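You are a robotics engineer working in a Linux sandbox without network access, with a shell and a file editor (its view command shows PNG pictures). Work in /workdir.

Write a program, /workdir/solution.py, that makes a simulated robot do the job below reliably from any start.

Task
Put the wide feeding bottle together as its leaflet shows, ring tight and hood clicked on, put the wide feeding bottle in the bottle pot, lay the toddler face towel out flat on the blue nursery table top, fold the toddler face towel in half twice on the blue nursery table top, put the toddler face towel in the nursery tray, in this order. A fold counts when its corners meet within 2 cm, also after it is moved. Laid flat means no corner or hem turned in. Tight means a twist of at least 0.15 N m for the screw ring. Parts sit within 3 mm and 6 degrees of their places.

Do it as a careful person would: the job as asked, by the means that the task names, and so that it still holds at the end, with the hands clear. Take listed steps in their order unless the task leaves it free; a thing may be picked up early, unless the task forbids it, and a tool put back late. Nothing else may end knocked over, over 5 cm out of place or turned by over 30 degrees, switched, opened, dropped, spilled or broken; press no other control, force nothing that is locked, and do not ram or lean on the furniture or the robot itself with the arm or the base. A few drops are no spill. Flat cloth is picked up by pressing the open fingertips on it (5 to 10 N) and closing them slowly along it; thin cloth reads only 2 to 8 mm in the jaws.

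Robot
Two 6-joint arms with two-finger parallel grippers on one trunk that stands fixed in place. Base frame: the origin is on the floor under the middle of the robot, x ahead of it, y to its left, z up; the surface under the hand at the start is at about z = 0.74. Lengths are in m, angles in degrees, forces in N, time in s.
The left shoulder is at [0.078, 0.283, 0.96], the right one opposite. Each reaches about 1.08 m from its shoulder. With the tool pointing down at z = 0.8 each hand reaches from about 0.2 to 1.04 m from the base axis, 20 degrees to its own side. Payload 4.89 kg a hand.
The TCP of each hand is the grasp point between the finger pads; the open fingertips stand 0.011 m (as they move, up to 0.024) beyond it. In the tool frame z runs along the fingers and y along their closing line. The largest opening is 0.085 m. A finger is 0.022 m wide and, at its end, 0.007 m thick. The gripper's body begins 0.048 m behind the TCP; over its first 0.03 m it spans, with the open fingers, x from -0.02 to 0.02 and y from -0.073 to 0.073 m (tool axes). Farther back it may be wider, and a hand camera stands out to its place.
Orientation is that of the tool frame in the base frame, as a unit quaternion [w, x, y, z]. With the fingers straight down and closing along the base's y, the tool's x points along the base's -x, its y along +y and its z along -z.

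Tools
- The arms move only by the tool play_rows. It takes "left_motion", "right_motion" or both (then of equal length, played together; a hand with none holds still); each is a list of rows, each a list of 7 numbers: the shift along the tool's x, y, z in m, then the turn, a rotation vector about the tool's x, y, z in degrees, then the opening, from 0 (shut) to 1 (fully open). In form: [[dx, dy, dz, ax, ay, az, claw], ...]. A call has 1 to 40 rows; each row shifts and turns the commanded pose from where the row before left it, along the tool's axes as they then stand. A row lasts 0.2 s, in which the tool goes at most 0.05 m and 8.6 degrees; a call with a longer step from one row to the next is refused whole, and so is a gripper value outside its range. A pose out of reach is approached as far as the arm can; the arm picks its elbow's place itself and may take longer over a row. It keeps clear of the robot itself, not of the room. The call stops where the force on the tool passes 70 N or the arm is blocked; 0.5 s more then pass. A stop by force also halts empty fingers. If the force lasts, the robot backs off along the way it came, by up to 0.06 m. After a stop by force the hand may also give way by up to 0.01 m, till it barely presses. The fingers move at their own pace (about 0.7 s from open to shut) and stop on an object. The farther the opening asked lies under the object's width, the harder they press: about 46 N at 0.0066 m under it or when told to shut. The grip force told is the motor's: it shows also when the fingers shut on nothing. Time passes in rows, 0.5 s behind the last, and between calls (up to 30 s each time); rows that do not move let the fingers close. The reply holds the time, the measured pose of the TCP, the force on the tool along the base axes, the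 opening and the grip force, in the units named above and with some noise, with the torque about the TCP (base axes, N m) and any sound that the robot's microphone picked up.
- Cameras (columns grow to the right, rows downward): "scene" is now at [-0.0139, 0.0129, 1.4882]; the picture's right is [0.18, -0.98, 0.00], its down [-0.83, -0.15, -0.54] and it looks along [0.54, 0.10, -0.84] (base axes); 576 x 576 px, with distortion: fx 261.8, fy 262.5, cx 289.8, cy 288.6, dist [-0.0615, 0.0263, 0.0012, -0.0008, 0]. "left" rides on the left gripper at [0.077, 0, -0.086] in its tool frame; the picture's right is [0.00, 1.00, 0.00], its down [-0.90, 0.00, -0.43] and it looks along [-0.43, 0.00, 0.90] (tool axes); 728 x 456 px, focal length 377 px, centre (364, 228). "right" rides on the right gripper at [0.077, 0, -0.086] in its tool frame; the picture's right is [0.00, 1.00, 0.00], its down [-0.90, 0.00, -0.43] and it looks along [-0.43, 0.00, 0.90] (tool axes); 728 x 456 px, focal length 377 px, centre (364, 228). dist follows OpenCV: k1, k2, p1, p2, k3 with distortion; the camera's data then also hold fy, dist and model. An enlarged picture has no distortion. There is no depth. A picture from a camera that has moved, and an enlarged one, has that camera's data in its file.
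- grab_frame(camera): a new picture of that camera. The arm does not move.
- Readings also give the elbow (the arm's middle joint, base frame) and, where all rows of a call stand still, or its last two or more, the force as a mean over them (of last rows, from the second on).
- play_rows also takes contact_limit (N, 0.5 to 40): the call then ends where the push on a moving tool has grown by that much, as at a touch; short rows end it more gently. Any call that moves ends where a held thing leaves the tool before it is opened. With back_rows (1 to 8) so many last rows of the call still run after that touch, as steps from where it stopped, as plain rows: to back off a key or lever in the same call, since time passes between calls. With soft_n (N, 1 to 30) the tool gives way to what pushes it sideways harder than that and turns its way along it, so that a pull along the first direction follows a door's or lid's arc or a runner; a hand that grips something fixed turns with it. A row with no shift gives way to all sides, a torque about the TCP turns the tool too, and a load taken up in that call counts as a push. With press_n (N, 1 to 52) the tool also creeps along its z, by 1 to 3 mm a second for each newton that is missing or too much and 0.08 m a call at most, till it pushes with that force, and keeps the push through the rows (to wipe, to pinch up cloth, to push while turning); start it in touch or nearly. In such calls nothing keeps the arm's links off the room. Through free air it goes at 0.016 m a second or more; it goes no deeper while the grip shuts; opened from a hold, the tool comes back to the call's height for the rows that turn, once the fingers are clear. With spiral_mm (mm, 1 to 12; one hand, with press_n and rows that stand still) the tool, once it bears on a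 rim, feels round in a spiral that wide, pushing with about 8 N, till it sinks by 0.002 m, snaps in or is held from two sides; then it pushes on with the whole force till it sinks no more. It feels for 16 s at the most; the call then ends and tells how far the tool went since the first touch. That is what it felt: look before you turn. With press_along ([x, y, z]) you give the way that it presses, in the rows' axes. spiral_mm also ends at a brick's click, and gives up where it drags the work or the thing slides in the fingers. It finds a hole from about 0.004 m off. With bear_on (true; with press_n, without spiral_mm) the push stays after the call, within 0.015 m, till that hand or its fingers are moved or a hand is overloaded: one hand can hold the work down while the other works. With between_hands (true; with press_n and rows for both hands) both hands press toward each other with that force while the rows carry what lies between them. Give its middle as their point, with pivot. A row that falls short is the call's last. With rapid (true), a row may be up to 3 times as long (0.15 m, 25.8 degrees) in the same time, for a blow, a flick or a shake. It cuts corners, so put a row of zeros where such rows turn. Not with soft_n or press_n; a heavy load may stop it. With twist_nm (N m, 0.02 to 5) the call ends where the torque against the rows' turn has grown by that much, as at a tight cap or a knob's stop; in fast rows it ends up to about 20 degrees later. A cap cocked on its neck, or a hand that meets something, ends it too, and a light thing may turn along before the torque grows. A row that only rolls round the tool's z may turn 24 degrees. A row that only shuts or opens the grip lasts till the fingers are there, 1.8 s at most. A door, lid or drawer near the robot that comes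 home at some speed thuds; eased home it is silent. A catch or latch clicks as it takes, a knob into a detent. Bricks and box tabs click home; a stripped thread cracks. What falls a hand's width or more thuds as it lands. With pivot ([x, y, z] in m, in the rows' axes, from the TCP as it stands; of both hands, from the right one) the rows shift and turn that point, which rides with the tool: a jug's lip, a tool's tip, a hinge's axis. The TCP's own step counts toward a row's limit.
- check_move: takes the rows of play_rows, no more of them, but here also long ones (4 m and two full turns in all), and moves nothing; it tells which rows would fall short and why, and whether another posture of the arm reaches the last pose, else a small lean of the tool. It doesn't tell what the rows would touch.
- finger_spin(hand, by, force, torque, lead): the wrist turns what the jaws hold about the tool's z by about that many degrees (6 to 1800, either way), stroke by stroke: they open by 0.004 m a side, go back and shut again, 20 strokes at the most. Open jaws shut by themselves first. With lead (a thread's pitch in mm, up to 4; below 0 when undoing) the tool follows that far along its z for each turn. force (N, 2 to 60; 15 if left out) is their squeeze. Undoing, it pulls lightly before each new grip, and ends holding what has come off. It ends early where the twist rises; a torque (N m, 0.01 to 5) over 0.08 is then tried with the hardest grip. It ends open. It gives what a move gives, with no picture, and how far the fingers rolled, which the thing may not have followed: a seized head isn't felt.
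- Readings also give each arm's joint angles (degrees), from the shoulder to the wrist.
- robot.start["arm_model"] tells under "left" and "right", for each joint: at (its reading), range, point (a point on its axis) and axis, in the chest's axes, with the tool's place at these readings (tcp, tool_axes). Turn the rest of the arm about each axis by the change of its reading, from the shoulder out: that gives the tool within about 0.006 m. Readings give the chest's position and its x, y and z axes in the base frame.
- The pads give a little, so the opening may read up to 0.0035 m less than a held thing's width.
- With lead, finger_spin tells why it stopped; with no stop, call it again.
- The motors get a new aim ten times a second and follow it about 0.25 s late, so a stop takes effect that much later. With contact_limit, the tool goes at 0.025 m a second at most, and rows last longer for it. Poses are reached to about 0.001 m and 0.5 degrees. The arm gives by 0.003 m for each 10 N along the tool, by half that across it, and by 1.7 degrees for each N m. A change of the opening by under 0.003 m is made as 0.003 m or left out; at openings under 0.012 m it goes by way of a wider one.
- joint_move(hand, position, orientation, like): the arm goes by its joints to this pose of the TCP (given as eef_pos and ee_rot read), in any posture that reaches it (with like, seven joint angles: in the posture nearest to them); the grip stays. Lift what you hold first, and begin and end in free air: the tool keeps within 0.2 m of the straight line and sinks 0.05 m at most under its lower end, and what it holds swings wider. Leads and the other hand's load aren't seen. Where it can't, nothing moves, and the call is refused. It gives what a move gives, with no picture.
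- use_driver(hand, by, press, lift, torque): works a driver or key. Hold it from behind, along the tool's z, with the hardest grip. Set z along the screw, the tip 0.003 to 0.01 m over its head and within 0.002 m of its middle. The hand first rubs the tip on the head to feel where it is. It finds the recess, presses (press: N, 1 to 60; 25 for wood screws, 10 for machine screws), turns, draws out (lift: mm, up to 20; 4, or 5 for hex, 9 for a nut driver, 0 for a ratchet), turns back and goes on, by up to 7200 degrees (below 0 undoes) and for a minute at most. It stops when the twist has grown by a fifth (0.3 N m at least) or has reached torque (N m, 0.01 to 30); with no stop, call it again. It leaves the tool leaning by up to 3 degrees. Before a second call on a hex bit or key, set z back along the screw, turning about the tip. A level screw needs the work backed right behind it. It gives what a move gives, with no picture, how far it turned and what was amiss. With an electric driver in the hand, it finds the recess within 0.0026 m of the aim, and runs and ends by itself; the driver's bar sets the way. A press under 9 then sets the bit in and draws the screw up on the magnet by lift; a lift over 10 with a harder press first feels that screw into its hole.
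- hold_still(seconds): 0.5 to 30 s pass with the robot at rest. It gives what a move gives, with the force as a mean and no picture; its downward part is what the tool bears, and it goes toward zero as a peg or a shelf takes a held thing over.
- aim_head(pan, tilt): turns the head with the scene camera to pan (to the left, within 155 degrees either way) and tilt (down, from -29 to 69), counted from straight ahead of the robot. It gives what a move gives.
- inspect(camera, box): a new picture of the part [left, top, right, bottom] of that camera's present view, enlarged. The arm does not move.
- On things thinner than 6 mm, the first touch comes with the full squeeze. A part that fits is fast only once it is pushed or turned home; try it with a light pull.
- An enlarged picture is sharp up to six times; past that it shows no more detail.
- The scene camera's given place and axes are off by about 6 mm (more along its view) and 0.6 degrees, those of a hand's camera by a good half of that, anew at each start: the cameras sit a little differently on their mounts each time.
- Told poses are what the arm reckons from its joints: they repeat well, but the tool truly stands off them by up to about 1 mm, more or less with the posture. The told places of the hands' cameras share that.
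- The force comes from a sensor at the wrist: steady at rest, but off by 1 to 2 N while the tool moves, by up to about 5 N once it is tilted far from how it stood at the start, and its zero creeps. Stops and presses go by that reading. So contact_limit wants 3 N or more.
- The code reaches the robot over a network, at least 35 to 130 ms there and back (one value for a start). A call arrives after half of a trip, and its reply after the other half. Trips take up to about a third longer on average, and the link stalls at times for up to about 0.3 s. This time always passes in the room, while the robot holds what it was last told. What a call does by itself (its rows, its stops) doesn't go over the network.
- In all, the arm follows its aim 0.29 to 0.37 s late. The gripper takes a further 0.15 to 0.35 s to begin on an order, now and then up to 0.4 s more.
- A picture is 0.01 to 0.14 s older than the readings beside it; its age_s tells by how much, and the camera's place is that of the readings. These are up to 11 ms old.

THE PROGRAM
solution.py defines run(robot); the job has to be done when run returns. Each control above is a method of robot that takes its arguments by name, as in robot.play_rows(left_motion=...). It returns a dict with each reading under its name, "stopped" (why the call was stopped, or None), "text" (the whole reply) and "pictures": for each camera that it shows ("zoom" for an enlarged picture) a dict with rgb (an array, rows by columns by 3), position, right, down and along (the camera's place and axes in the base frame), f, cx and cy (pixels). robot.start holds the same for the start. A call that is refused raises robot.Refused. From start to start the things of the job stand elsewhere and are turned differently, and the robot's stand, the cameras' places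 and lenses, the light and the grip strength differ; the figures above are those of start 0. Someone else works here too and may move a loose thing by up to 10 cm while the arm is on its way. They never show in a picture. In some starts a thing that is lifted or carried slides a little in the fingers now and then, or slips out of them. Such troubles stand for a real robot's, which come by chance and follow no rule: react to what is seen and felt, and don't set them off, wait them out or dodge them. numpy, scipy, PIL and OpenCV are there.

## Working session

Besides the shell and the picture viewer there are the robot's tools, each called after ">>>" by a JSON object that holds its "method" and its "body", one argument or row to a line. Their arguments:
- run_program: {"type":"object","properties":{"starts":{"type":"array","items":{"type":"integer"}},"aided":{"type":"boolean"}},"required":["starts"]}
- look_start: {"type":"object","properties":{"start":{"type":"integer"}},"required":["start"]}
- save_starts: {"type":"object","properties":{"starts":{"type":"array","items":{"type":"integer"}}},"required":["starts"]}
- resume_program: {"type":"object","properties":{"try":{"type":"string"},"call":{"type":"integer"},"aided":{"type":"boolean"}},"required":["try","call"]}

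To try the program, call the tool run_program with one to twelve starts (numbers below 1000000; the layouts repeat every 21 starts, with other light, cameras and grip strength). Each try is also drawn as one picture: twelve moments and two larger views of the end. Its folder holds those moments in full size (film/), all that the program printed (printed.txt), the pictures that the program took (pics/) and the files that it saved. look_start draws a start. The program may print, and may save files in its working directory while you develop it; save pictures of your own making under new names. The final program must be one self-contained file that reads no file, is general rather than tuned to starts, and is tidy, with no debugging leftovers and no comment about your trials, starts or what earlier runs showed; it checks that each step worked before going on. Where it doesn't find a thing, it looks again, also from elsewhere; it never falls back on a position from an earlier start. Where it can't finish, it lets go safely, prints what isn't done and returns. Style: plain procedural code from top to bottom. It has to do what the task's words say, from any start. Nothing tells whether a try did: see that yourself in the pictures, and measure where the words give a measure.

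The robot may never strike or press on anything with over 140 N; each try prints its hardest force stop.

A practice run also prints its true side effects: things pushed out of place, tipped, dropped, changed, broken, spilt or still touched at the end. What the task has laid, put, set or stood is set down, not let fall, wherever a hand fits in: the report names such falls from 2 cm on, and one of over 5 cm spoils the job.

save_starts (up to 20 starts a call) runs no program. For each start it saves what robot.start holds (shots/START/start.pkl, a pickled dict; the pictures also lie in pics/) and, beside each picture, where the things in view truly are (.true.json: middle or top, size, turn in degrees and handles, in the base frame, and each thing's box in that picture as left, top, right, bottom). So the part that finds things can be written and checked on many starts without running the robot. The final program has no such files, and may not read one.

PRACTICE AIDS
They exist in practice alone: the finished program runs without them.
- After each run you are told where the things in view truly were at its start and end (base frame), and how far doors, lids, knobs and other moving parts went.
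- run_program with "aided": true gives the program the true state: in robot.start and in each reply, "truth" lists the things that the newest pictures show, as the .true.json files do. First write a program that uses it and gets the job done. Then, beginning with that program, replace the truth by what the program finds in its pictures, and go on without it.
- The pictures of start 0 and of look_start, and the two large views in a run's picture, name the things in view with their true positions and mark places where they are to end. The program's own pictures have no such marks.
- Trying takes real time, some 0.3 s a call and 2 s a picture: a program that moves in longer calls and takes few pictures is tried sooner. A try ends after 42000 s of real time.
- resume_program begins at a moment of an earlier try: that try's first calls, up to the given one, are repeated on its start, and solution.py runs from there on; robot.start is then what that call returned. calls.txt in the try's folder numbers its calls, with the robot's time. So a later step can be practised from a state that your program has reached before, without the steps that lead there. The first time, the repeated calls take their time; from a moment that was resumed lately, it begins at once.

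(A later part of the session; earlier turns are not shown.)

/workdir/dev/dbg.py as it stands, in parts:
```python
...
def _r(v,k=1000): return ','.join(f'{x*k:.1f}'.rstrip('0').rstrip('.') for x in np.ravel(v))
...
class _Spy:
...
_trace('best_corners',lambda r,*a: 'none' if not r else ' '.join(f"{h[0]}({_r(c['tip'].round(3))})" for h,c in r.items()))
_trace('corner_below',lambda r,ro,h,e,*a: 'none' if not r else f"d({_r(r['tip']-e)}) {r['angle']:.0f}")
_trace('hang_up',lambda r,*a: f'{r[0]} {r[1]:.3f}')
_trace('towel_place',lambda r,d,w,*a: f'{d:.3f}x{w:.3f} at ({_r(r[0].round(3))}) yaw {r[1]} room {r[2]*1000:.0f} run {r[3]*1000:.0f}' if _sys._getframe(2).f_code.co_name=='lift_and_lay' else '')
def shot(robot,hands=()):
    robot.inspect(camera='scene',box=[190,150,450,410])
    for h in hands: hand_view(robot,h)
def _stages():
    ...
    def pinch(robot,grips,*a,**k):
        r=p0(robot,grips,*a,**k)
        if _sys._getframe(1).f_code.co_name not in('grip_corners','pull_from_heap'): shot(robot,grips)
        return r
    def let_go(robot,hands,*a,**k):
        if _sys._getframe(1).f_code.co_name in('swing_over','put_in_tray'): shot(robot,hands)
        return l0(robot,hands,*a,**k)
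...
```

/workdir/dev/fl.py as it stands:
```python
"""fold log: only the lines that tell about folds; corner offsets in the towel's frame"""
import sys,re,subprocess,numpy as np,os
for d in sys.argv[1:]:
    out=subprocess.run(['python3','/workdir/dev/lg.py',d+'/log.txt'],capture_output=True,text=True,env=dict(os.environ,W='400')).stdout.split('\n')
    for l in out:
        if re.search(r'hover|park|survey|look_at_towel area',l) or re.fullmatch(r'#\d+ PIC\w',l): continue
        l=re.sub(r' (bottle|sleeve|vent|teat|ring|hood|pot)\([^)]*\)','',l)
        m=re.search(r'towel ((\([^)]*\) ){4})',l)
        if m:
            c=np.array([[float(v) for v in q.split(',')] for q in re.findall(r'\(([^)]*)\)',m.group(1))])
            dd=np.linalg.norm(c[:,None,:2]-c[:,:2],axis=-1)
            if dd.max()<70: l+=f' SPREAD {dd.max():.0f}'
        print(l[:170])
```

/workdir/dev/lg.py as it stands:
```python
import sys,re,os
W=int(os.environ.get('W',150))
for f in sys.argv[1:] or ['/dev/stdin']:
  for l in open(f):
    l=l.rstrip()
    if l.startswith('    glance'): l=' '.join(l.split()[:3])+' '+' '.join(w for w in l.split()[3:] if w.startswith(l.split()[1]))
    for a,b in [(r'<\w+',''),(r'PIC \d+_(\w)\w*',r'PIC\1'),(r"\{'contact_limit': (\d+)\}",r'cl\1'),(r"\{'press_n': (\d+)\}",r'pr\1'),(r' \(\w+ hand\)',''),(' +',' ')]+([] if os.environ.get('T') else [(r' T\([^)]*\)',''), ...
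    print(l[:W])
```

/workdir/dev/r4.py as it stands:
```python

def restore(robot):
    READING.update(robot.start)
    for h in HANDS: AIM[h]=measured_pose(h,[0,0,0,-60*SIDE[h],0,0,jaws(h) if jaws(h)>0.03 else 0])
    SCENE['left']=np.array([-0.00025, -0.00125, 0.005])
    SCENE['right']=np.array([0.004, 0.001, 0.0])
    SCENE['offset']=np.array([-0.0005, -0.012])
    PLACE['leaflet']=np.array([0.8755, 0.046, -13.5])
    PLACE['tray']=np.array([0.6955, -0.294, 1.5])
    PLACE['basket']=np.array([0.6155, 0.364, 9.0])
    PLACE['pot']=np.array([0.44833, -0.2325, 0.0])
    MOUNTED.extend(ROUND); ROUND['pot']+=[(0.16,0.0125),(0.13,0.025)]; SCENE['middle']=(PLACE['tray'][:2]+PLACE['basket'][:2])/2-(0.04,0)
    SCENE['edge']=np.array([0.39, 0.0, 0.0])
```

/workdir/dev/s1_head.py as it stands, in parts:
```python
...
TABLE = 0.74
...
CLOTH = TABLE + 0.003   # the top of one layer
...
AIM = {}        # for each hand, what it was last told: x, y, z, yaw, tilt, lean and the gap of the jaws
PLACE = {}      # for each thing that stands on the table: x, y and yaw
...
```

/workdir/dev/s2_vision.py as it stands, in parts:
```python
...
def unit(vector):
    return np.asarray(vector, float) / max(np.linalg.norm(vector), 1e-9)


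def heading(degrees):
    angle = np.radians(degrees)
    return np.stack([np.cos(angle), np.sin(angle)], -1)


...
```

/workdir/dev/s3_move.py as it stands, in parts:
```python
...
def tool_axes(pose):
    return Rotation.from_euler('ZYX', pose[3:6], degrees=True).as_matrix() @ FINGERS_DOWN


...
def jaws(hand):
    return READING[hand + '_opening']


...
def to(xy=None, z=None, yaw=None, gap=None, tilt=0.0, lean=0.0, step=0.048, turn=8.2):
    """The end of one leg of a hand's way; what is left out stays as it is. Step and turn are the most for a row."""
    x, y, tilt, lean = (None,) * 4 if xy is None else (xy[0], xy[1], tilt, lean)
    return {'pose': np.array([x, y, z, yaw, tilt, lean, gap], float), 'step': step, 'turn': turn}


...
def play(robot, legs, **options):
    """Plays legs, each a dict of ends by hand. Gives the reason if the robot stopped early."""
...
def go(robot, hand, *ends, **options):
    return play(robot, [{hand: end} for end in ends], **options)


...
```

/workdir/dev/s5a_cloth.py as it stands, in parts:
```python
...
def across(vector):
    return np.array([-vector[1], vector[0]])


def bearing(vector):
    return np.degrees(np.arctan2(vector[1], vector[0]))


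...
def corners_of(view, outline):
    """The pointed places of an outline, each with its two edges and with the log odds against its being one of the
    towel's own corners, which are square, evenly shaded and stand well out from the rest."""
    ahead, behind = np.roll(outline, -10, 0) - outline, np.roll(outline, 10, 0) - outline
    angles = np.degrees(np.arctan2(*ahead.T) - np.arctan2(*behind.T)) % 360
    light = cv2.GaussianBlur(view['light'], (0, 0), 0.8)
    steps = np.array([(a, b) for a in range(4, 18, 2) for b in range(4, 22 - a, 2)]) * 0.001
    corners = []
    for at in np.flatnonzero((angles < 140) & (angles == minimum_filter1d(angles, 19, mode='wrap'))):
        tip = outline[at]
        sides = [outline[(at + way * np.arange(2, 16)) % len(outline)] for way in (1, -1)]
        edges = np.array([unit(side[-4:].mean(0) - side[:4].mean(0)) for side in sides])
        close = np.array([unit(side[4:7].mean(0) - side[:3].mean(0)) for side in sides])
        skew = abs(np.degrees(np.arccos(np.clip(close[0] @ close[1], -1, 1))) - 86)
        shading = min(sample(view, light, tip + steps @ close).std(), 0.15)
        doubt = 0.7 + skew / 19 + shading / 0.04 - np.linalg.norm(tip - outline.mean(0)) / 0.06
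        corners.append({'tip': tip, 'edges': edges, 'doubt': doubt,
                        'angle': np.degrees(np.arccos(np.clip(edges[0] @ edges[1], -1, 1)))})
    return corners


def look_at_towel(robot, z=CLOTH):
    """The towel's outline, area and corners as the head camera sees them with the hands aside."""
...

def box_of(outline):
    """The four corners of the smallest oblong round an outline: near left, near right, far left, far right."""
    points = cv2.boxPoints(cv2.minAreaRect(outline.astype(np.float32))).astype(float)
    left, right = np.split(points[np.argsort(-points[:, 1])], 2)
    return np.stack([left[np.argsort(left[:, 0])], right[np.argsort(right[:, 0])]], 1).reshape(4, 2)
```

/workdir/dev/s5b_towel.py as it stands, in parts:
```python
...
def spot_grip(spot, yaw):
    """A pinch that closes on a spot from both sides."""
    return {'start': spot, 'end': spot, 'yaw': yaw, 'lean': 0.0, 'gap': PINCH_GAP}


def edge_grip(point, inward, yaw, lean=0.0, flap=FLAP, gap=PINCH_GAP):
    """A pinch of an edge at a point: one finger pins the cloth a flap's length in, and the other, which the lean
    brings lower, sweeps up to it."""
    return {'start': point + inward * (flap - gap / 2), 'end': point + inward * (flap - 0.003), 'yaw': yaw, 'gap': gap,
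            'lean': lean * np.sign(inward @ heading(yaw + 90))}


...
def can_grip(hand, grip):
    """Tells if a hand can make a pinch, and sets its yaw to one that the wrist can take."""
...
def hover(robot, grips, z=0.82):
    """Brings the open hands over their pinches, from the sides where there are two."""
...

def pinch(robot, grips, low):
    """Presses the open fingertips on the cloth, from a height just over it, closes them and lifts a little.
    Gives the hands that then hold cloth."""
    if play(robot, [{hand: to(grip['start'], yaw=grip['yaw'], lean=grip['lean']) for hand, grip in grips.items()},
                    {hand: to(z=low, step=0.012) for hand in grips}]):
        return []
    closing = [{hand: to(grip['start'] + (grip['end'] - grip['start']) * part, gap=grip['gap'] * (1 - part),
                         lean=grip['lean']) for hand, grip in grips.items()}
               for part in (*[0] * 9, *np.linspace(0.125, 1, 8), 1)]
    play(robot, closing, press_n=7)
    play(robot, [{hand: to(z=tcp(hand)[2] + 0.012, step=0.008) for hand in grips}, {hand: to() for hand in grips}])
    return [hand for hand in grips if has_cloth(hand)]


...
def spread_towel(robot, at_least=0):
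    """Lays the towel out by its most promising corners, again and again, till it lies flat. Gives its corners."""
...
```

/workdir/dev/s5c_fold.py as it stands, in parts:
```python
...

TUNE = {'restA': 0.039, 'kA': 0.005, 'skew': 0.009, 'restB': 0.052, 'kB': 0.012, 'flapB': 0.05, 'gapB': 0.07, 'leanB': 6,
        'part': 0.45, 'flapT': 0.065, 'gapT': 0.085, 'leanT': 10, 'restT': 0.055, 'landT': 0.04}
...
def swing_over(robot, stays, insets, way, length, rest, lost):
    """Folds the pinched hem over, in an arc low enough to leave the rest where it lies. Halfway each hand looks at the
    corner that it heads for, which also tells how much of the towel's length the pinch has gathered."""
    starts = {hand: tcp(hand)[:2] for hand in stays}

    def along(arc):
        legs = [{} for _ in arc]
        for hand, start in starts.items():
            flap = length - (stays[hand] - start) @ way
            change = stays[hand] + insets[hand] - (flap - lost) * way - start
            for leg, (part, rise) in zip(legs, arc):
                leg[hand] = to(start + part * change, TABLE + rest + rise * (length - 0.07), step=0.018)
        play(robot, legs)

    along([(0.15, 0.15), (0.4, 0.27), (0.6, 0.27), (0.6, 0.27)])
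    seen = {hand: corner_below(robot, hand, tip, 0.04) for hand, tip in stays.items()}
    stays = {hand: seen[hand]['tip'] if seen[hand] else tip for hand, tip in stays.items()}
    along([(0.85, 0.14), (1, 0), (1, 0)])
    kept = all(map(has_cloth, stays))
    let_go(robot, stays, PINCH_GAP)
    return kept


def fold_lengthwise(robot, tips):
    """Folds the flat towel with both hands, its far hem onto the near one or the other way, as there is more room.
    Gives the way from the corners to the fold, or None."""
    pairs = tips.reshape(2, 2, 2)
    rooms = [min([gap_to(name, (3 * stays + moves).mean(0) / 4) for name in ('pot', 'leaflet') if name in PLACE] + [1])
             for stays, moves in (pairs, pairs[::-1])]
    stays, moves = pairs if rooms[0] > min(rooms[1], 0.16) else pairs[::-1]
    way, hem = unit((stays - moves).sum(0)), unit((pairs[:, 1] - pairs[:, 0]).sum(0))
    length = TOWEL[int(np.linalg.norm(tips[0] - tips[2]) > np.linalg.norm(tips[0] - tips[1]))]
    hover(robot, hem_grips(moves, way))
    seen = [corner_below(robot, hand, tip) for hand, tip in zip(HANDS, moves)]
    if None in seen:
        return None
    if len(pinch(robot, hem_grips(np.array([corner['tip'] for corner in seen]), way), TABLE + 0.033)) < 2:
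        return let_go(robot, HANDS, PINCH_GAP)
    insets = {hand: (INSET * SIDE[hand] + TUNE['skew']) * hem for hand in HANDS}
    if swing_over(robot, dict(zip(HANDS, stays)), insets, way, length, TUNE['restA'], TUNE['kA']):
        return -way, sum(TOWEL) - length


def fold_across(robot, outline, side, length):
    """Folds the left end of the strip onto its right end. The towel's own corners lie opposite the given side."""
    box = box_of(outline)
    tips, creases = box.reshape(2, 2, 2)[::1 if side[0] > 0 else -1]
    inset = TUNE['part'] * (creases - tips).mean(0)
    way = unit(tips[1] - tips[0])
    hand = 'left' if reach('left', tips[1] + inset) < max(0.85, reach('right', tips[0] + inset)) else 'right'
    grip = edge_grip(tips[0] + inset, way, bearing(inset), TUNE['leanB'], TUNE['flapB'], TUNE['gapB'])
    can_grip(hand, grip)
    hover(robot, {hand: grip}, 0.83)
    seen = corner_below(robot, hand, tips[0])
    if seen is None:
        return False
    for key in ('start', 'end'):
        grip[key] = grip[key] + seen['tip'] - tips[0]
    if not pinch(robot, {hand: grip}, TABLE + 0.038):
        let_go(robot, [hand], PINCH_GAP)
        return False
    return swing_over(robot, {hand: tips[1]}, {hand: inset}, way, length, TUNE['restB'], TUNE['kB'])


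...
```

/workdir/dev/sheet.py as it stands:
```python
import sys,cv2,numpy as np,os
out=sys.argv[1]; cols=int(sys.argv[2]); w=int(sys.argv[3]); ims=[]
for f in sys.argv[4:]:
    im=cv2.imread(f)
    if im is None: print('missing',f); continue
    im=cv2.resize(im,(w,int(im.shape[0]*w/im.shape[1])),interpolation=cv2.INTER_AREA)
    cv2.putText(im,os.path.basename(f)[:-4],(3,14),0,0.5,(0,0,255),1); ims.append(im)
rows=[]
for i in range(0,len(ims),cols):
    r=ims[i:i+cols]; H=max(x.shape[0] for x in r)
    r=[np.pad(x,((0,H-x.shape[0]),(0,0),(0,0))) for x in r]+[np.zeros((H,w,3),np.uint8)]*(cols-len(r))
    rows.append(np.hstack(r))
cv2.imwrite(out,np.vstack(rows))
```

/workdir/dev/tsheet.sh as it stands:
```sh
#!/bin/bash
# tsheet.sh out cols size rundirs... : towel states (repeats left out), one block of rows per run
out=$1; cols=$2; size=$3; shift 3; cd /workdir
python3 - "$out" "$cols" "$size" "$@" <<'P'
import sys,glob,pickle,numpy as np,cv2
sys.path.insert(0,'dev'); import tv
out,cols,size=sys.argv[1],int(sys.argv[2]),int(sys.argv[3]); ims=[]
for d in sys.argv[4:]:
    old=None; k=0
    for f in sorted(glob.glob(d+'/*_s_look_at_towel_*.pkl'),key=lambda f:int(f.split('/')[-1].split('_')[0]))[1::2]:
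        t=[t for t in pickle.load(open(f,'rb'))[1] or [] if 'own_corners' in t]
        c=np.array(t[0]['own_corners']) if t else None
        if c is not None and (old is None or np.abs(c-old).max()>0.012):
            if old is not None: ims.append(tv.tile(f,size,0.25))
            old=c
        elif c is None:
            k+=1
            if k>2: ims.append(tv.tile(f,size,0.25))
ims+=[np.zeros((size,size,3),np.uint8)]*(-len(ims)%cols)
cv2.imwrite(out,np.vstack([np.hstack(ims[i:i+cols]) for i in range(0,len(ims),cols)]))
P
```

View /tmp/a.png

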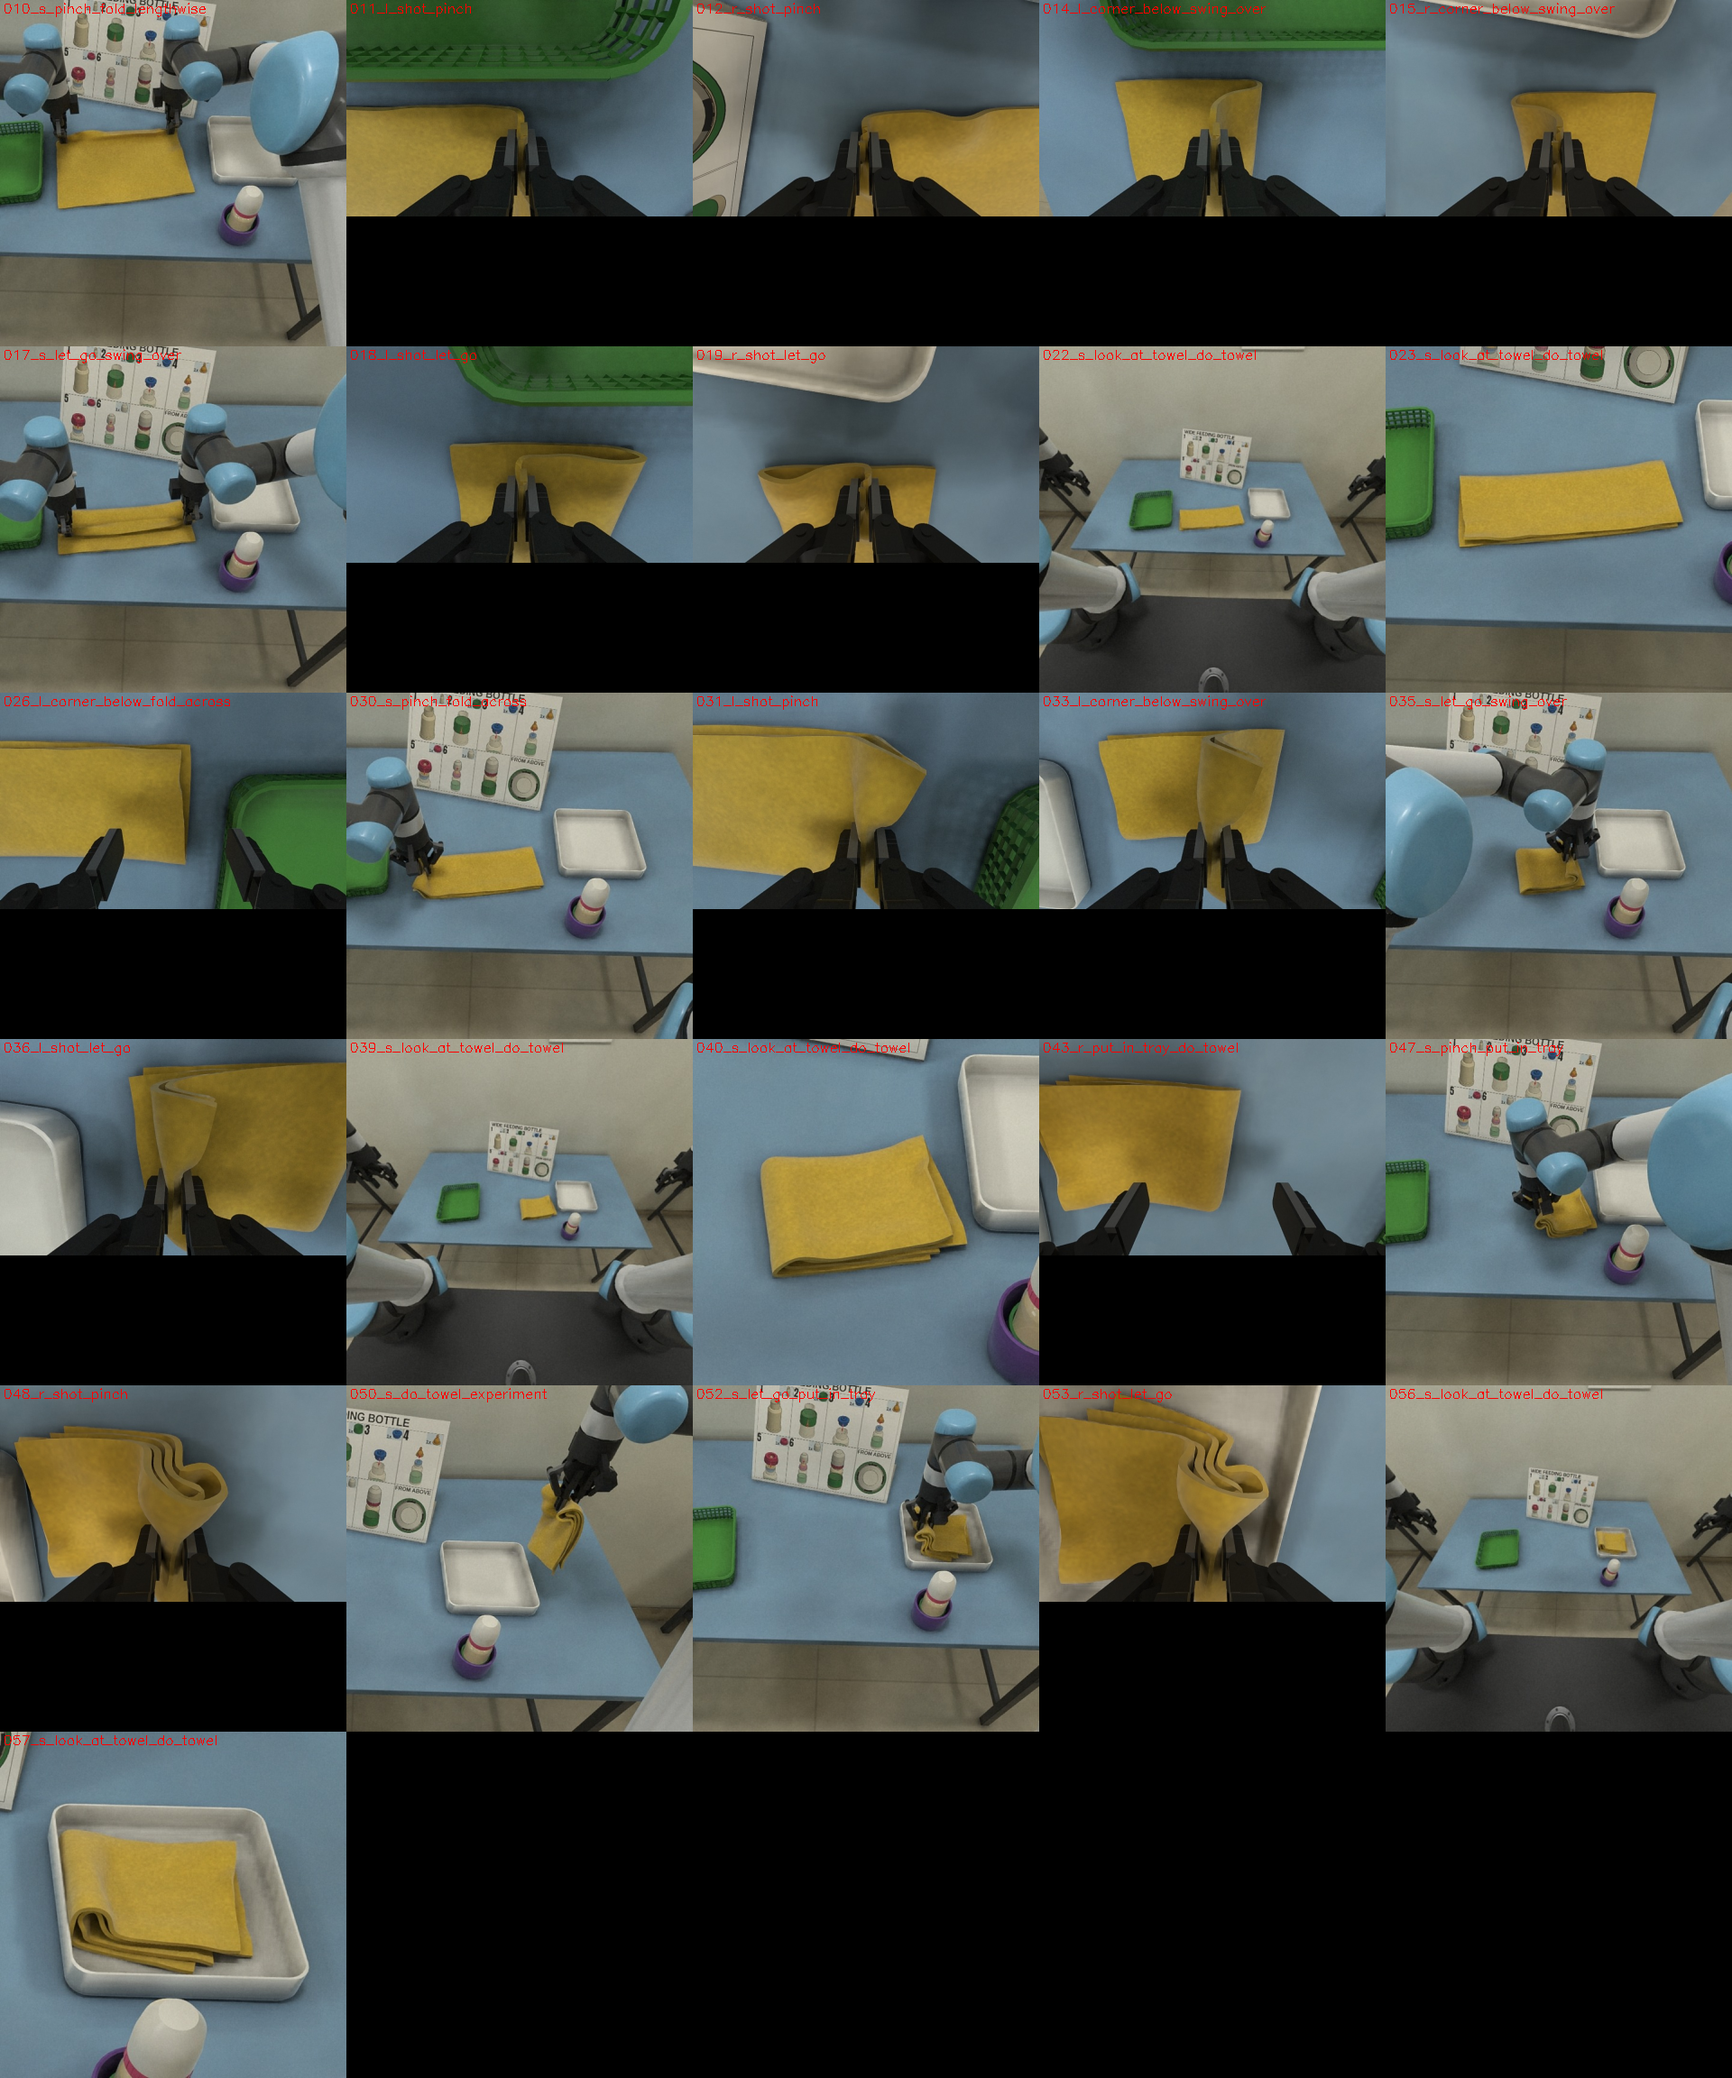

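```bash
cd /workdir
head -3 runs/022_start4/calls.txt; tail -2 runs/022_start4/calls.txt
python3 - <<'E'
s=open('/workdir/dev/s5a_cloth.py').read()
s=s.replace("""corners.append({'tip': tip, 'edges': edges, 'doubt': doubt,""","""corners.append({'tip': tip, 'edges': edges, 'doubt': doubt, 'rim': np.concatenate([[tip], *sides]),""")
s=s.replace('''def box_of(outline):''','''def outermost(corner, way):
    """The tip of the oblong, with a side along that way, that takes in all the layers at a corner."""
    axes = np.array([way, across(way)])
    axes *= -np.sign(axes @ corner['edges'].sum(0))[:, None]
    return (corner['rim'] @ axes.T).max(0) @ axes


def box_of(outline):''')
open('/workdir/dev/s5a_cloth.py','w').write(s)
s=open('/workdir/dev/s5c_fold.py').read()
s=s.replace("seen[hand]['tip'] if seen[hand] else tip","outermost(seen[hand], way) if seen[hand] else tip")
s=s.replace("np.array([corner['tip'] for corner in seen])","np.array([outermost(corner, way) for corner in seen])")
s=s.replace("grip[key] + seen['tip'] - tips[0]","grip[key] + outermost(seen, way) - tips[0]")
s=s.replace("'kA': 0.005, 'skew': 0.009, 'restB': 0.052, 'kB': 0.012","'kA': 0.012, 'skew': 0.012, 'restB': 0.052, 'kB': -0.012")
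open('/workdir/dev/s5c_fold.py','w').write(s)
s=open('/workdir/dev/s5b_towel.py').read()
s=s.replace("def pinch(robot, grips, low):","def pinch(robot, grips, low, press=7):").replace("play(robot, closing, press_n=7)","play(robot, closing, press_n=press)")
open('/workdir/dev/s5b_towel.py','w').write(s)
s=open('/workdir/dev/dbg.py').read()
s=s.replace("""f"d({_r(r['tip']-e)}) {r['angle']:.0f}")""","""f"d({_r(r['tip']-e)}) {r['angle']:.0f}")\n_trace('outermost',lambda r,c,w: f"({_r(r)}) way({_r(w,100)})")""")
open('/workdir/dev/dbg.py','w').write(s)
E
cat > dev/x4.py <<'E'

def central(robot,along,press,part=0.5):
    box=box_of(look_at_towel(robot,CLOTH+0.008)[0]); left,right=box[::2].mean(0),box[1::2].mean(0); way=unit(right-left)
    g=spot_grip(left+part*(right-left),bearing(across(way))-(0 if along else 90)); g['gap']=0.085; can_grip('right',g)
    hover(robot,{'right':g},0.83)
    if not pinch(robot,{'right':g},TABLE+0.04,press): return let_go(robot,['right'],0.085)
    z=AIM['right'][2]
    if jaws('right')>0.017:
        go(robot,'right',to(z=z+0.07,step=0.015),to(),to(),to()); shot(robot,['right'])
        go(robot,'right',to(z=z-0.004,step=0.012),to()); shot(robot)
    let_go(robot,['right'],0.085)
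def leaning(robot,lean,flap=0.06):
    box=box_of(look_at_towel(robot,CLOTH+0.008)[0]); left,right=box[::2].mean(0),box[1::2].mean(0); way,length=unit(right-left),np.linalg.norm(right-left)
    g=edge_grip(left,way,bearing(across(way)),10,flap,0.085); hover(robot,{'right':g},0.83)
    pinch(robot,{'right':g},TABLE+0.045)
    middle,yaw=PLACE['tray'][:2],(PLACE['tray'][2]+45)%90-45; back=heading(yaw+90); hang=length-flap+0.03
    lean*=np.sign(g['lean']); end=middle+back*(length/2-0.04); start=end-back*(hang+0.02); high=TABLE+0.23
    go(robot,'right',to(AIM['right'][:2]+way*hang/2,TABLE+hang,lean=g['lean'],step=0.015),to(z=high,step=0.03),to(start,high,yaw,lean=lean,step=0.03),to(),to()); shot(robot)
    go(robot,'right',to(z=TABLE+hang+0.01,step=0.015),to(start+0.03*back,TABLE+hang-0.015,lean=lean,step=0.015),to(end,TABLE+0.05,lean=lean,step=0.015),to()); shot(robot,['right'])
    out=AIM['right'][:3]-0.06*tool_axes(AIM['right'])[:,2]
    go(robot,'right',to(gap=0.04),to(out,out[2],lean=lean,step=0.012),to(z=0.9)); shot(robot)
def experiment(robot):
    restore(robot); _stages()
    folded=fold_lengthwise(robot,spread_towel(robot))
    fold_across(robot,look_at_towel(robot,CLOTH+0.003)[0],*folded)
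    central(robot,True,10)
    leaning(robot,40)
    look_at_towel(robot,CLOTH+0.012)
E
dev/b.sh dev/dbg.py dev/r4.py dev/x4.py
```

```text
1 1.9 s play_rows
2 2.0 s grab_frame
3 3.4 s inspect
268 524.6 s grab_frame
269 524.9 s inspect
```

>>> {"method": "resume_program", "body": {
  "try": "020_start4",
  "call": 212,
  "aided": true
}}

```text
start 4: the program ran to its end; ended at 547 s after 69 calls; force stops 0; side effects: none; picture: runs/023_start4/film.png
truly, at the start (base frame, m): wide feeding bottle middle [0.639, 0.11, 0.792], turned -15.0 degrees; grip sleeve middle [0.539, -0.026, 0.756], turned 35.0 degrees; air vent middle [0.58, 0.186, 0.75], turned -144.0 degrees; amber teat middle [0.774, 0.07, 0.76], turned 114.0 degrees; screw ring middle [0.643, -0.003, 0.751], turned 153.0 degrees; teat hood middle [0.757, -0.114, 0.766], turned -74.0 degrees; toddler face towel middle [0.629, 0.373, 0.765], its own corners [[0.711, 0.403, 0.776], [0.72, 0.332, 0.748], [0.703, 0.354, 0.759], [0.563, 0.454, 0.777]], 28% lying open; blue nursery table top top [0.755, 0.05, 0.74], turned -90.0 degrees; nursery tray top [0.689, -0.291, 0.744], turned -91.0 degrees; bottle pot middle [0.465, -0.193, 0.77], turned -113.0 degrees; small towel basket middle [0.622, 0.36, 0.762], turned -81.0 degrees; nursery tray middle [0.689, -0.291, 0.757], turned -91.0 degrees
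truly, at the end (base frame, m): wide feeding bottle middle [0.445, -0.223, 0.796], turned -3.0 degrees; grip sleeve middle [0.445, -0.222, 0.771], turned 43.0 degrees; screw ring middle [0.445, -0.223, 0.849], turned 163.0 degrees; teat hood middle [0.445, -0.223, 0.875], turned -168.0 degrees; toddler face towel middle [0.689, -0.297, 0.756], its own corners [[0.621, -0.361, 0.768], [0.633, -0.382, 0.761], [0.625, -0.383, 0.753], [0.626, -0.377, 0.747]], 27% lying open; blue nursery table top top [0.755, 0.05, 0.74], turned -90.0 degrees; nursery tray top [0.689, -0.291, 0.744], turned -91.0 degrees; small towel basket middle [0.622, 0.36, 0.762], turned -81.0 degrees; bottle pot middle [0.446, -0.221, 0.77], turned -111.0 degrees
```

```bash
cd /workdir; d=$(ls -d runs/* | tail -1); python3 dev/fl.py $d; cd $d;  python3 ../../dev/sheet.py /tmp/a.png 5 384 $(ls *.jpg | tail -n 15)
```

```text
#1 PICs towel (488,193,743) (746,233,744) (798,-97,752) (540,-137,744) open 1.0
 corner_below d(4.7,-0.5) 93
 corner_below d(-11.2,4.9) 97
 outermost (749.8,233.2) way(-98.8,-15.6)
 outermost (799.5,-96.3) way(-98.8,-15.6)
#7 454s pinch:1057 L(740.4,213.1,773.7) o65.2 F0.8 R(786.2,-81.8,773.9) o65.2 F-0.4
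#8 458s pinch:1063 L(713.3,208.8,768.9) o6.4 F9.3 R(757.5,-85.8,767.2) o4.4 F6.8 pr7
#9 460s pinch:1064 L(711.3,208.3,779) o4.4 F0.2 R(756.3,-85.7,778.1) o4.4 F-0.1
#10 PICs towel (497,195,743) (709,223,762) (758,-96,776) (550,-136,744) open 0.89
#13 464s along:1287 L(592.5,182.3,830.3) o4.4 F0.5 R(643.9,-113.6,830.6) o4.4 F-0.9
#14 PICl towel (499,195,743) (591,197,813) (645,-124,829) (545,-136,744) open 0.56
 corner_below d(18.1,3.9) 93
 corner_below d(8.4,4.6) 95
 outermost (498.8,196.1) way(-98.8,-15.6)
 outermost (544.4,-139.1) way(-98.8,-15.6)
#16 466s along:1287 L(544.8,172.4,778.6) o4.4 F1.8 R(579.8,-127.9,778.2) o4.4 F0.1
#17 PICs towel (500,193,743) (543,188,761) (581,-138,777) (532,-139,744) open 0.5
#20 470s let_go:1069 L(545.2,172.9,924.2) o65.6 F0.1 R(579.3,-128.3,924.1) o65.2 F-0.6
#22 PICs towel (501,194,743) (506,184,763) (535,-145,747) (531,-139,743) open 0.52
 corner_below d(12.3,-0.4) 92
 outermost (500.6,195.2) way(10.5,-99.4)
 outermost (500.6,195.2) way(10.5,-99.4)
#27 478s pinch:1057 L(565.9,186.8,777.6) o70.4 F0.3
#28 483s pinch:1063 L(570.4,154.4,769.8) o10.4 F7.7 pr7
#29 484s pinch:1064 L(569.4,153.2,781.7) o8.8 F-0.1
#30 PICs towel (517,175,762) (514,170,782) (535,-141,747) (531,-134,743) open 0.46
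#32 488s along:1287 L(579.2,-3.3,863.5) o8.8 F-0.4
#33 PICl towel (522,15,844) (522,12,865) (535,-141,747) (531,-134,743) open 0.29
 corner_below d(10.8,11.7) 102
 outermost (534.1,-147.6) way(10.5,-99.4)
#34 490s along:1287 L(593.1,-94,792.5) o8.8 F0.4
#35 PICs towel (535,-78,773) (535,-81,795) (536,-148,747) (532,-142,743) open 0.27
#37 494s let_go:1069 L(593.2,-94,925.1) o65.6 F-0.3
#39 PICs towel (534,-138,767) (537,-154,755) (536,-148,747) (532,-142,743) open 0.27 SPREAD 16
#43 502s pinch:1057 R(593.9,-62.8,779) o85.3 F-0.5
#44 509s pinch:1063 R(595.5,-63.5,776.5) o17.2 F11 pr10
#45 510s pinch:1064 R(593.7,-63.1,787.9) o15.6 F0.1
#46 PICs towel (540,-121,763) (539,-128,751) (533,-124,747) (531,-118,743) open 0.18 SPREAD 13
#48 514s let_go:1069 R(593.2,-63.1,924.2) o85.3 F-0.6
#50 PICs towel (534,-138,764) (534,-149,754) (530,-145,748) (528,-139,743) open 0.25 SPREAD 12
#54 522s pinch:1057 R(590.9,-4.4,784.3) o85.3 F-0.2
#55 528s pinch:1063 R(594.2,-46.5,773.1) o16.4 F16.1 pr7
#56 530s pinch:1064 R(593.8,-47,780.5) o13.6 F0.2
#57 PICs towel (533,-154,766) (535,-167,754) (531,-164,748) (529,-158,743) open 0.21 SPREAD 13
#59 536s leaning:1497 R(697.9,-407.4,970.4) o13.2 F1
#60 PICs towel (627,-454,869) (642,-447,839) (635,-441,827) (640,-437,825) open 0.12 SPREAD 21
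#61 540s leaning:1498 R(694.2,-250.3,790.8) o13.2 F1.1
#62 PICs towel (621,-361,769) (633,-382,761) (625,-383,753) (626,-377,747) open 0.23 SPREAD 24
#64 544s leaning:1500 R(692.7,-213,900.7) o40.0 F1.2
END wall 555
```

View /tmp/a.png

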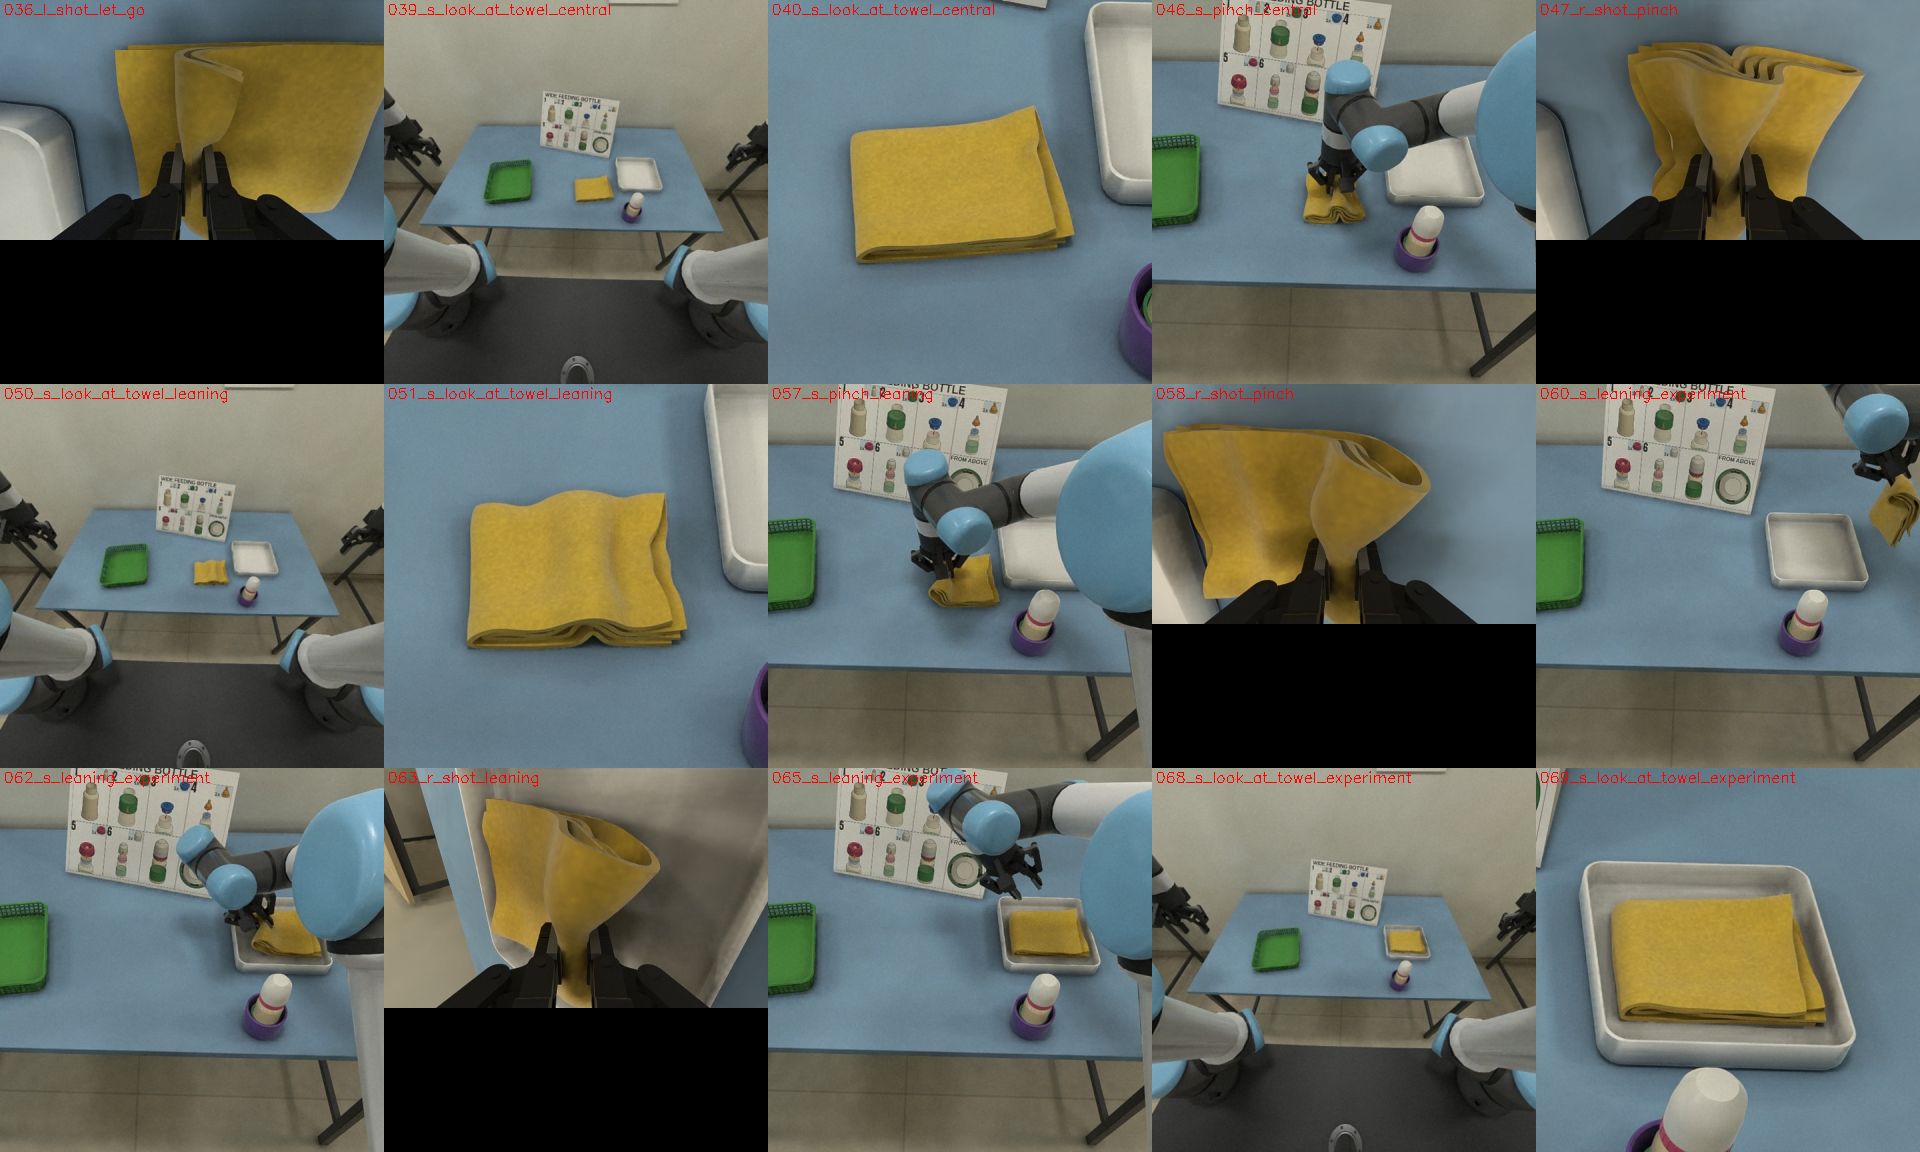

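```bash
cd /workdir
dev/tsheet.sh /tmp/a.png 7 270 runs/020_start3 runs/020_start11; for s in 3 11; do W=220 python3 dev/lg.py runs/020_start$s/log.txt | grep "best_corners\|hang_up\|towel_place\|PICs.*towel\|pinch:1057\|corner_below none" | sed -e 's/ \(bottle\|sleeve\|vent\|teat\|ring\|hood\|pot\)([^)]*)//g' -e 's/pinch:1057//; s/F-\?[0-9.]*//g; s/[LR]([^)]*)//g; s/towel (.*open/open/' | tr '\n' '|' | sed 's/|#\([0-9]*\) PICs/\n#\1/g' | cut -c1-260; echo; done
```

```text
#2 PICs open 0.26 pot(350,-272,770,|#152 284s   o14.0 |#153 289s hang_up:1107  o13.2 | hang_up ['left'] 0.000| towel_place 0.350x0.150 at (485,83) yaw -40 room 27 run 30
#157 open 0.4| best_corners l(413,143) r(680,-6)|#165 317s   o2.8   o9.2 |#166 321s hang_up:1107  o2.8   o8.8 |#167 326s hang_up:1111  o2.8   o8.8  cl3 row 22: touch| hang_up ['left', 'right'] 0.359| towel_place 0.320x0.305 at (501,51) yaw 0 room 39 run 61
#171 open 0.45| best_corners l(499,25) r(674,-131)| corner_below none| best_corners l(499,25)|#186 364s   o2.4 |#187 368s hang_up:1107  o2.4 | hang_up ['left'] 0.000| towel_place 0.400x0.150 at (477,83) yaw -50 room 17 run 17
#191 open 0.36| best_corners l(466,221) r(616,-45)|#199 396s   o10.0   o6.8 |#200 400s hang_up:1107  o9.6   o6.4 |#201 402s hang_up:1111  o9.6   o6.4  cl3 row 8: touch| hang_up ['left', 'right'] 0.251| towel_place 0.320x0.213 at (493,51) yaw 0 room 47 run 53
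#205 open 0.38| best_corners l(479,157) r(647,-94)|#213 428s   o4.4   o7.6 |#214 432s hang_up:1107  o4.4   o7.2 |#215 435s hang_up:1111  o4.4   o7.2  cl3 row 12: touch| hang_up ['left', 'right'] 0.295| towel_place 0.265x0.332 at (509,51) yaw 0 room 27 run 97
#219 open 0.69| best_corners l(398,197) r(445,-17)|#227 460s   o4.0   o4.4 |#228 464s hang_up:1107  o3.6   o4.0 |#229 466s hang_up:1111  o3.6   o4.0  cl3 row 5: touch| hang_up ['left', 'right'] 0.177| towel_place 0.320x0.151 at (493,51) yaw 0 room 47 run 53
#233 open 0.66| best_corners l(402,139) r(667,-61)|#241 491s   o6.4   o7.2 |#242 496s hang_up:1107  o6.0   o7.2 |#243 499s hang_up:1111  o6.4   o7.2  cl3 row 8: touch| hang_up ['left', 'right'] 0.253| towel_place 0.332x0.265 at (493,51) yaw 0 room 41 run 47
#247 open 0.48| best_corners l(658,146) r(425,-28)|#255 524s   o6.8   o3.2 |#256 528s hang_up:1107  o5.2   o2.8 |#257 530s hang_up:1111  o5.2   o2.8  cl3 row 9: touch| hang_up ['left', 'right'] 0.306| towel_place 0.265x0.332 at (509,51) yaw 0 room 27 run 97
#261 open 0.96| best_corners l(366,-65) r(624,-113)|#269 556s   o4.4   o6.8 |#270 561s hang_up:1107  o4.0   o6.8 |#271 563s hang_up:1111  o4.0   o6.4  cl3 row 5: touch| hang_up ['left', 'right'] 0.219| towel_place 0.332x0.265 at (493,51) yaw 0 room 41 run 47
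#275 open 1.0| best_corners l(339,165) r(355,-100)|#295 600s   o0.0   o4.4 
#298 open 0.99| best_corners l(338,160) r(358,-100)|#306 619s   o0.0   o4.8 
#309 open 0.99| best_corners l(358,-103) r(688,-82)|#317 636s   o4.8   o4.8 |#318 639s hang_up:1107  o4.8   o4.8  row 11: the arm was blocked (arm near the other arm)|#319 648s hang_up:1111  o4.8   o4.4  cl3|#320 654s hang_up:1111  o4.8   o4.4  cl3 row 25: tou
#324 open 0.85| best_corners l(409,202) r(418,-74)|#332 680s   o0.0   o4.8 
#335 open 0.87| best_corners l(409,202) r(410,-83)|#343 698s   o4.0   o4.4 |#344 702s hang_up:1107  o4.0   o4.4 |#345 704s hang_up:1111  o4.0   o4.4  cl3 row 5: touch| hang_up ['left', 'right'] 0.238| towel_place 0.332x0.265 at (493,51) yaw 0 room 41 run 47
#349 open 0.89| best_corners l(426,187) r(479,-149)| corner_below none| best_corners l(427,187) r(478,-150)| corner_below none| best_corners l(426,187) r(477,-150)| corner_below none| best_corners l(426,187)|#380 757s   o10.0 |#381 760s hang_up:1107  o10.0 | h
#385 open 0.46| best_corners l(380,162) r(633,-74)|#393 789s   o3.6   o4.8 |#394 793s hang_up:1107  o3.6   o4.4 |#395 795s hang_up:1111  o3.6   o4.4  cl3 row 7: touch| hang_up ['left', 'right'] 0.289| towel_place 0.265x0.332 at (509,51) yaw 0 room 27 run 97
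#399 open 0.87| best_corners l(633,207) r(684,-119)|#407 820s   o6.0   o4.4 |#408 824s hang_up:1107  o5.6   o4.4 |#409 826s hang_up:1111  o5.6   o4.4  cl3 row 6: touch| hang_up ['left', 'right'] 0.299| towel_place 0.265x0.332 at (509,51) yaw 0 room 27 run 97
#413 open 0.83| best_corners l(654,229) r(657,-107)|#421 850s   o7.6   o4.8 |#422 854s hang_up:1107  o7.2   o4.8 |#423 856s hang_up:1111  o7.2   o4.8  cl3 row 6: touch| hang_up ['left', 'right'] 0.293| towel_place 0.265x0.332 at (509,51) yaw 0 room 27 run 97
#427 open 0.81| best_corners l(659,230) r(652,-113)|#435 880s   o10.8   o5.2 |#436 884s hang_up:1107  o10.8   o5.2 |#437 886s hang_up:1111  o10.8   o4.8  cl3 row 6: touch| hang_up ['left', 'right'] 0.289| towel_place 0.320x0.246 at (493,51) yaw 0 room 47 run 5
#441 open 0.77| best_corners l(678,223) r(556,-99)| corner_below none|

#2 PICs open 0.26|#151 293s   o10.4 |#152 298s hang_up:1107  o9.5 | hang_up ['left'] 0.000| towel_place 0.350x0.150 at (554,-25) yaw -90 room 56 run 100
#157 open 0.31| best_corners l(510,-38) r(474,-256)|#165 331s   o7.3   o6.4 |#166 334s hang_up:1107  o7.3   o5.9 |#167 338s hang_up:1111  o7.3   o5.9  cl3 row 14: touch| hang_up ['left', 'right'] 0.233| towel_place 0.332x0.265 at (546,-33) yaw 60 room 14 run 1
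#171 open 0.34| best_corners l(528,167) r(497,-7)|#179 368s   o10.4   o7.6 |#180 372s hang_up:1107  o9.5   o6.7 |#181 374s hang_up:1111  o9.5   o6.7  cl3 row 5: touch| hang_up ['left', 'right'] 0.161| towel_place 0.320x0.137 at (506,-65) yaw 30 room 53 run 62
#185 open 0.24| best_corners l(602,132) r(524,-36)|#193 402s   o7.6   o5.9 |#194 407s hang_up:1107  o6.7   o5.6 |#195 411s hang_up:1111  o6.7   o5.6  cl3 row 19: touch| hang_up ['left', 'right'] 0.274| towel_place 0.320x0.233 at (554,-25) yaw 60 room 30 run 10
#200 open 0.26| best_corners l(526,51)|#207 442s   o6.7 |#208 446s hang_up:1107  o6.4 | hang_up ['left'] 0.000| towel_place 0.400x0.150 at (538,127) yaw -30 room 27 run 55
#212 open 0.42| best_corners l(512,195)|#219 475s   o4.5 |#220 479s hang_up:1107  o3.9 | hang_up ['left'] 0.000| towel_place 0.400x0.150 at (538,127) yaw -30 room 27 run 55
#224 open 0.45| best_corners l(479,142) r(671,-42)|#232 506s   o0.0   o3.9 
#235 open 0.45| best_corners l(497,83) r(674,-41)|#243 526s   o4.5   o4.5 |#244 530s hang_up:1107  o4.5   o4.5 |#245 533s hang_up:1111  o4.5   o4.5  cl3 row 13: touch| hang_up ['left', 'right'] 0.259| towel_place 0.320x0.220 at (554,-25) yaw 60 room 36 run 100
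#250 open 0.87| best_corners l(530,211)|#257 564s   o6.4 |#258 568s hang_up:1107  o5.9 | hang_up ['left'] 0.000| towel_place 0.400x0.150 at (538,127) yaw -30 room 27 run 55
#262 open 0.52| best_corners l(398,198) r(493,45)|#270 596s   o4.8   o5.9 |#271 601s hang_up:1107  o4.8   o5.6 |#272 605s hang_up:1111  o4.8   o5.6  cl3 row 16: touch| hang_up ['left', 'right'] 0.253| towel_place 0.332x0.265 at (554,-25) yaw 60 room 13 run 100
#276 open 0.85| best_corners r(653,-146)|#283 634s   o5.6 |#284 638s hang_up:1107  o5.6 | hang_up ['right'] 0.000| towel_place 0.400x0.150 at (514,-25) yaw 50 room 35 run 75
#289 open 0.39| best_corners l(669,137) r(484,-136)| corner_below none| best_corners l(668,137) r(485,-136)| corner_below none| best_corners r(485,-136)|#312 688s   o4.5 |#313 692s hang_up:1107  o3.9 | hang_up ['right'] 0.000| towel_place 0.400x0.150 at (514,-
```

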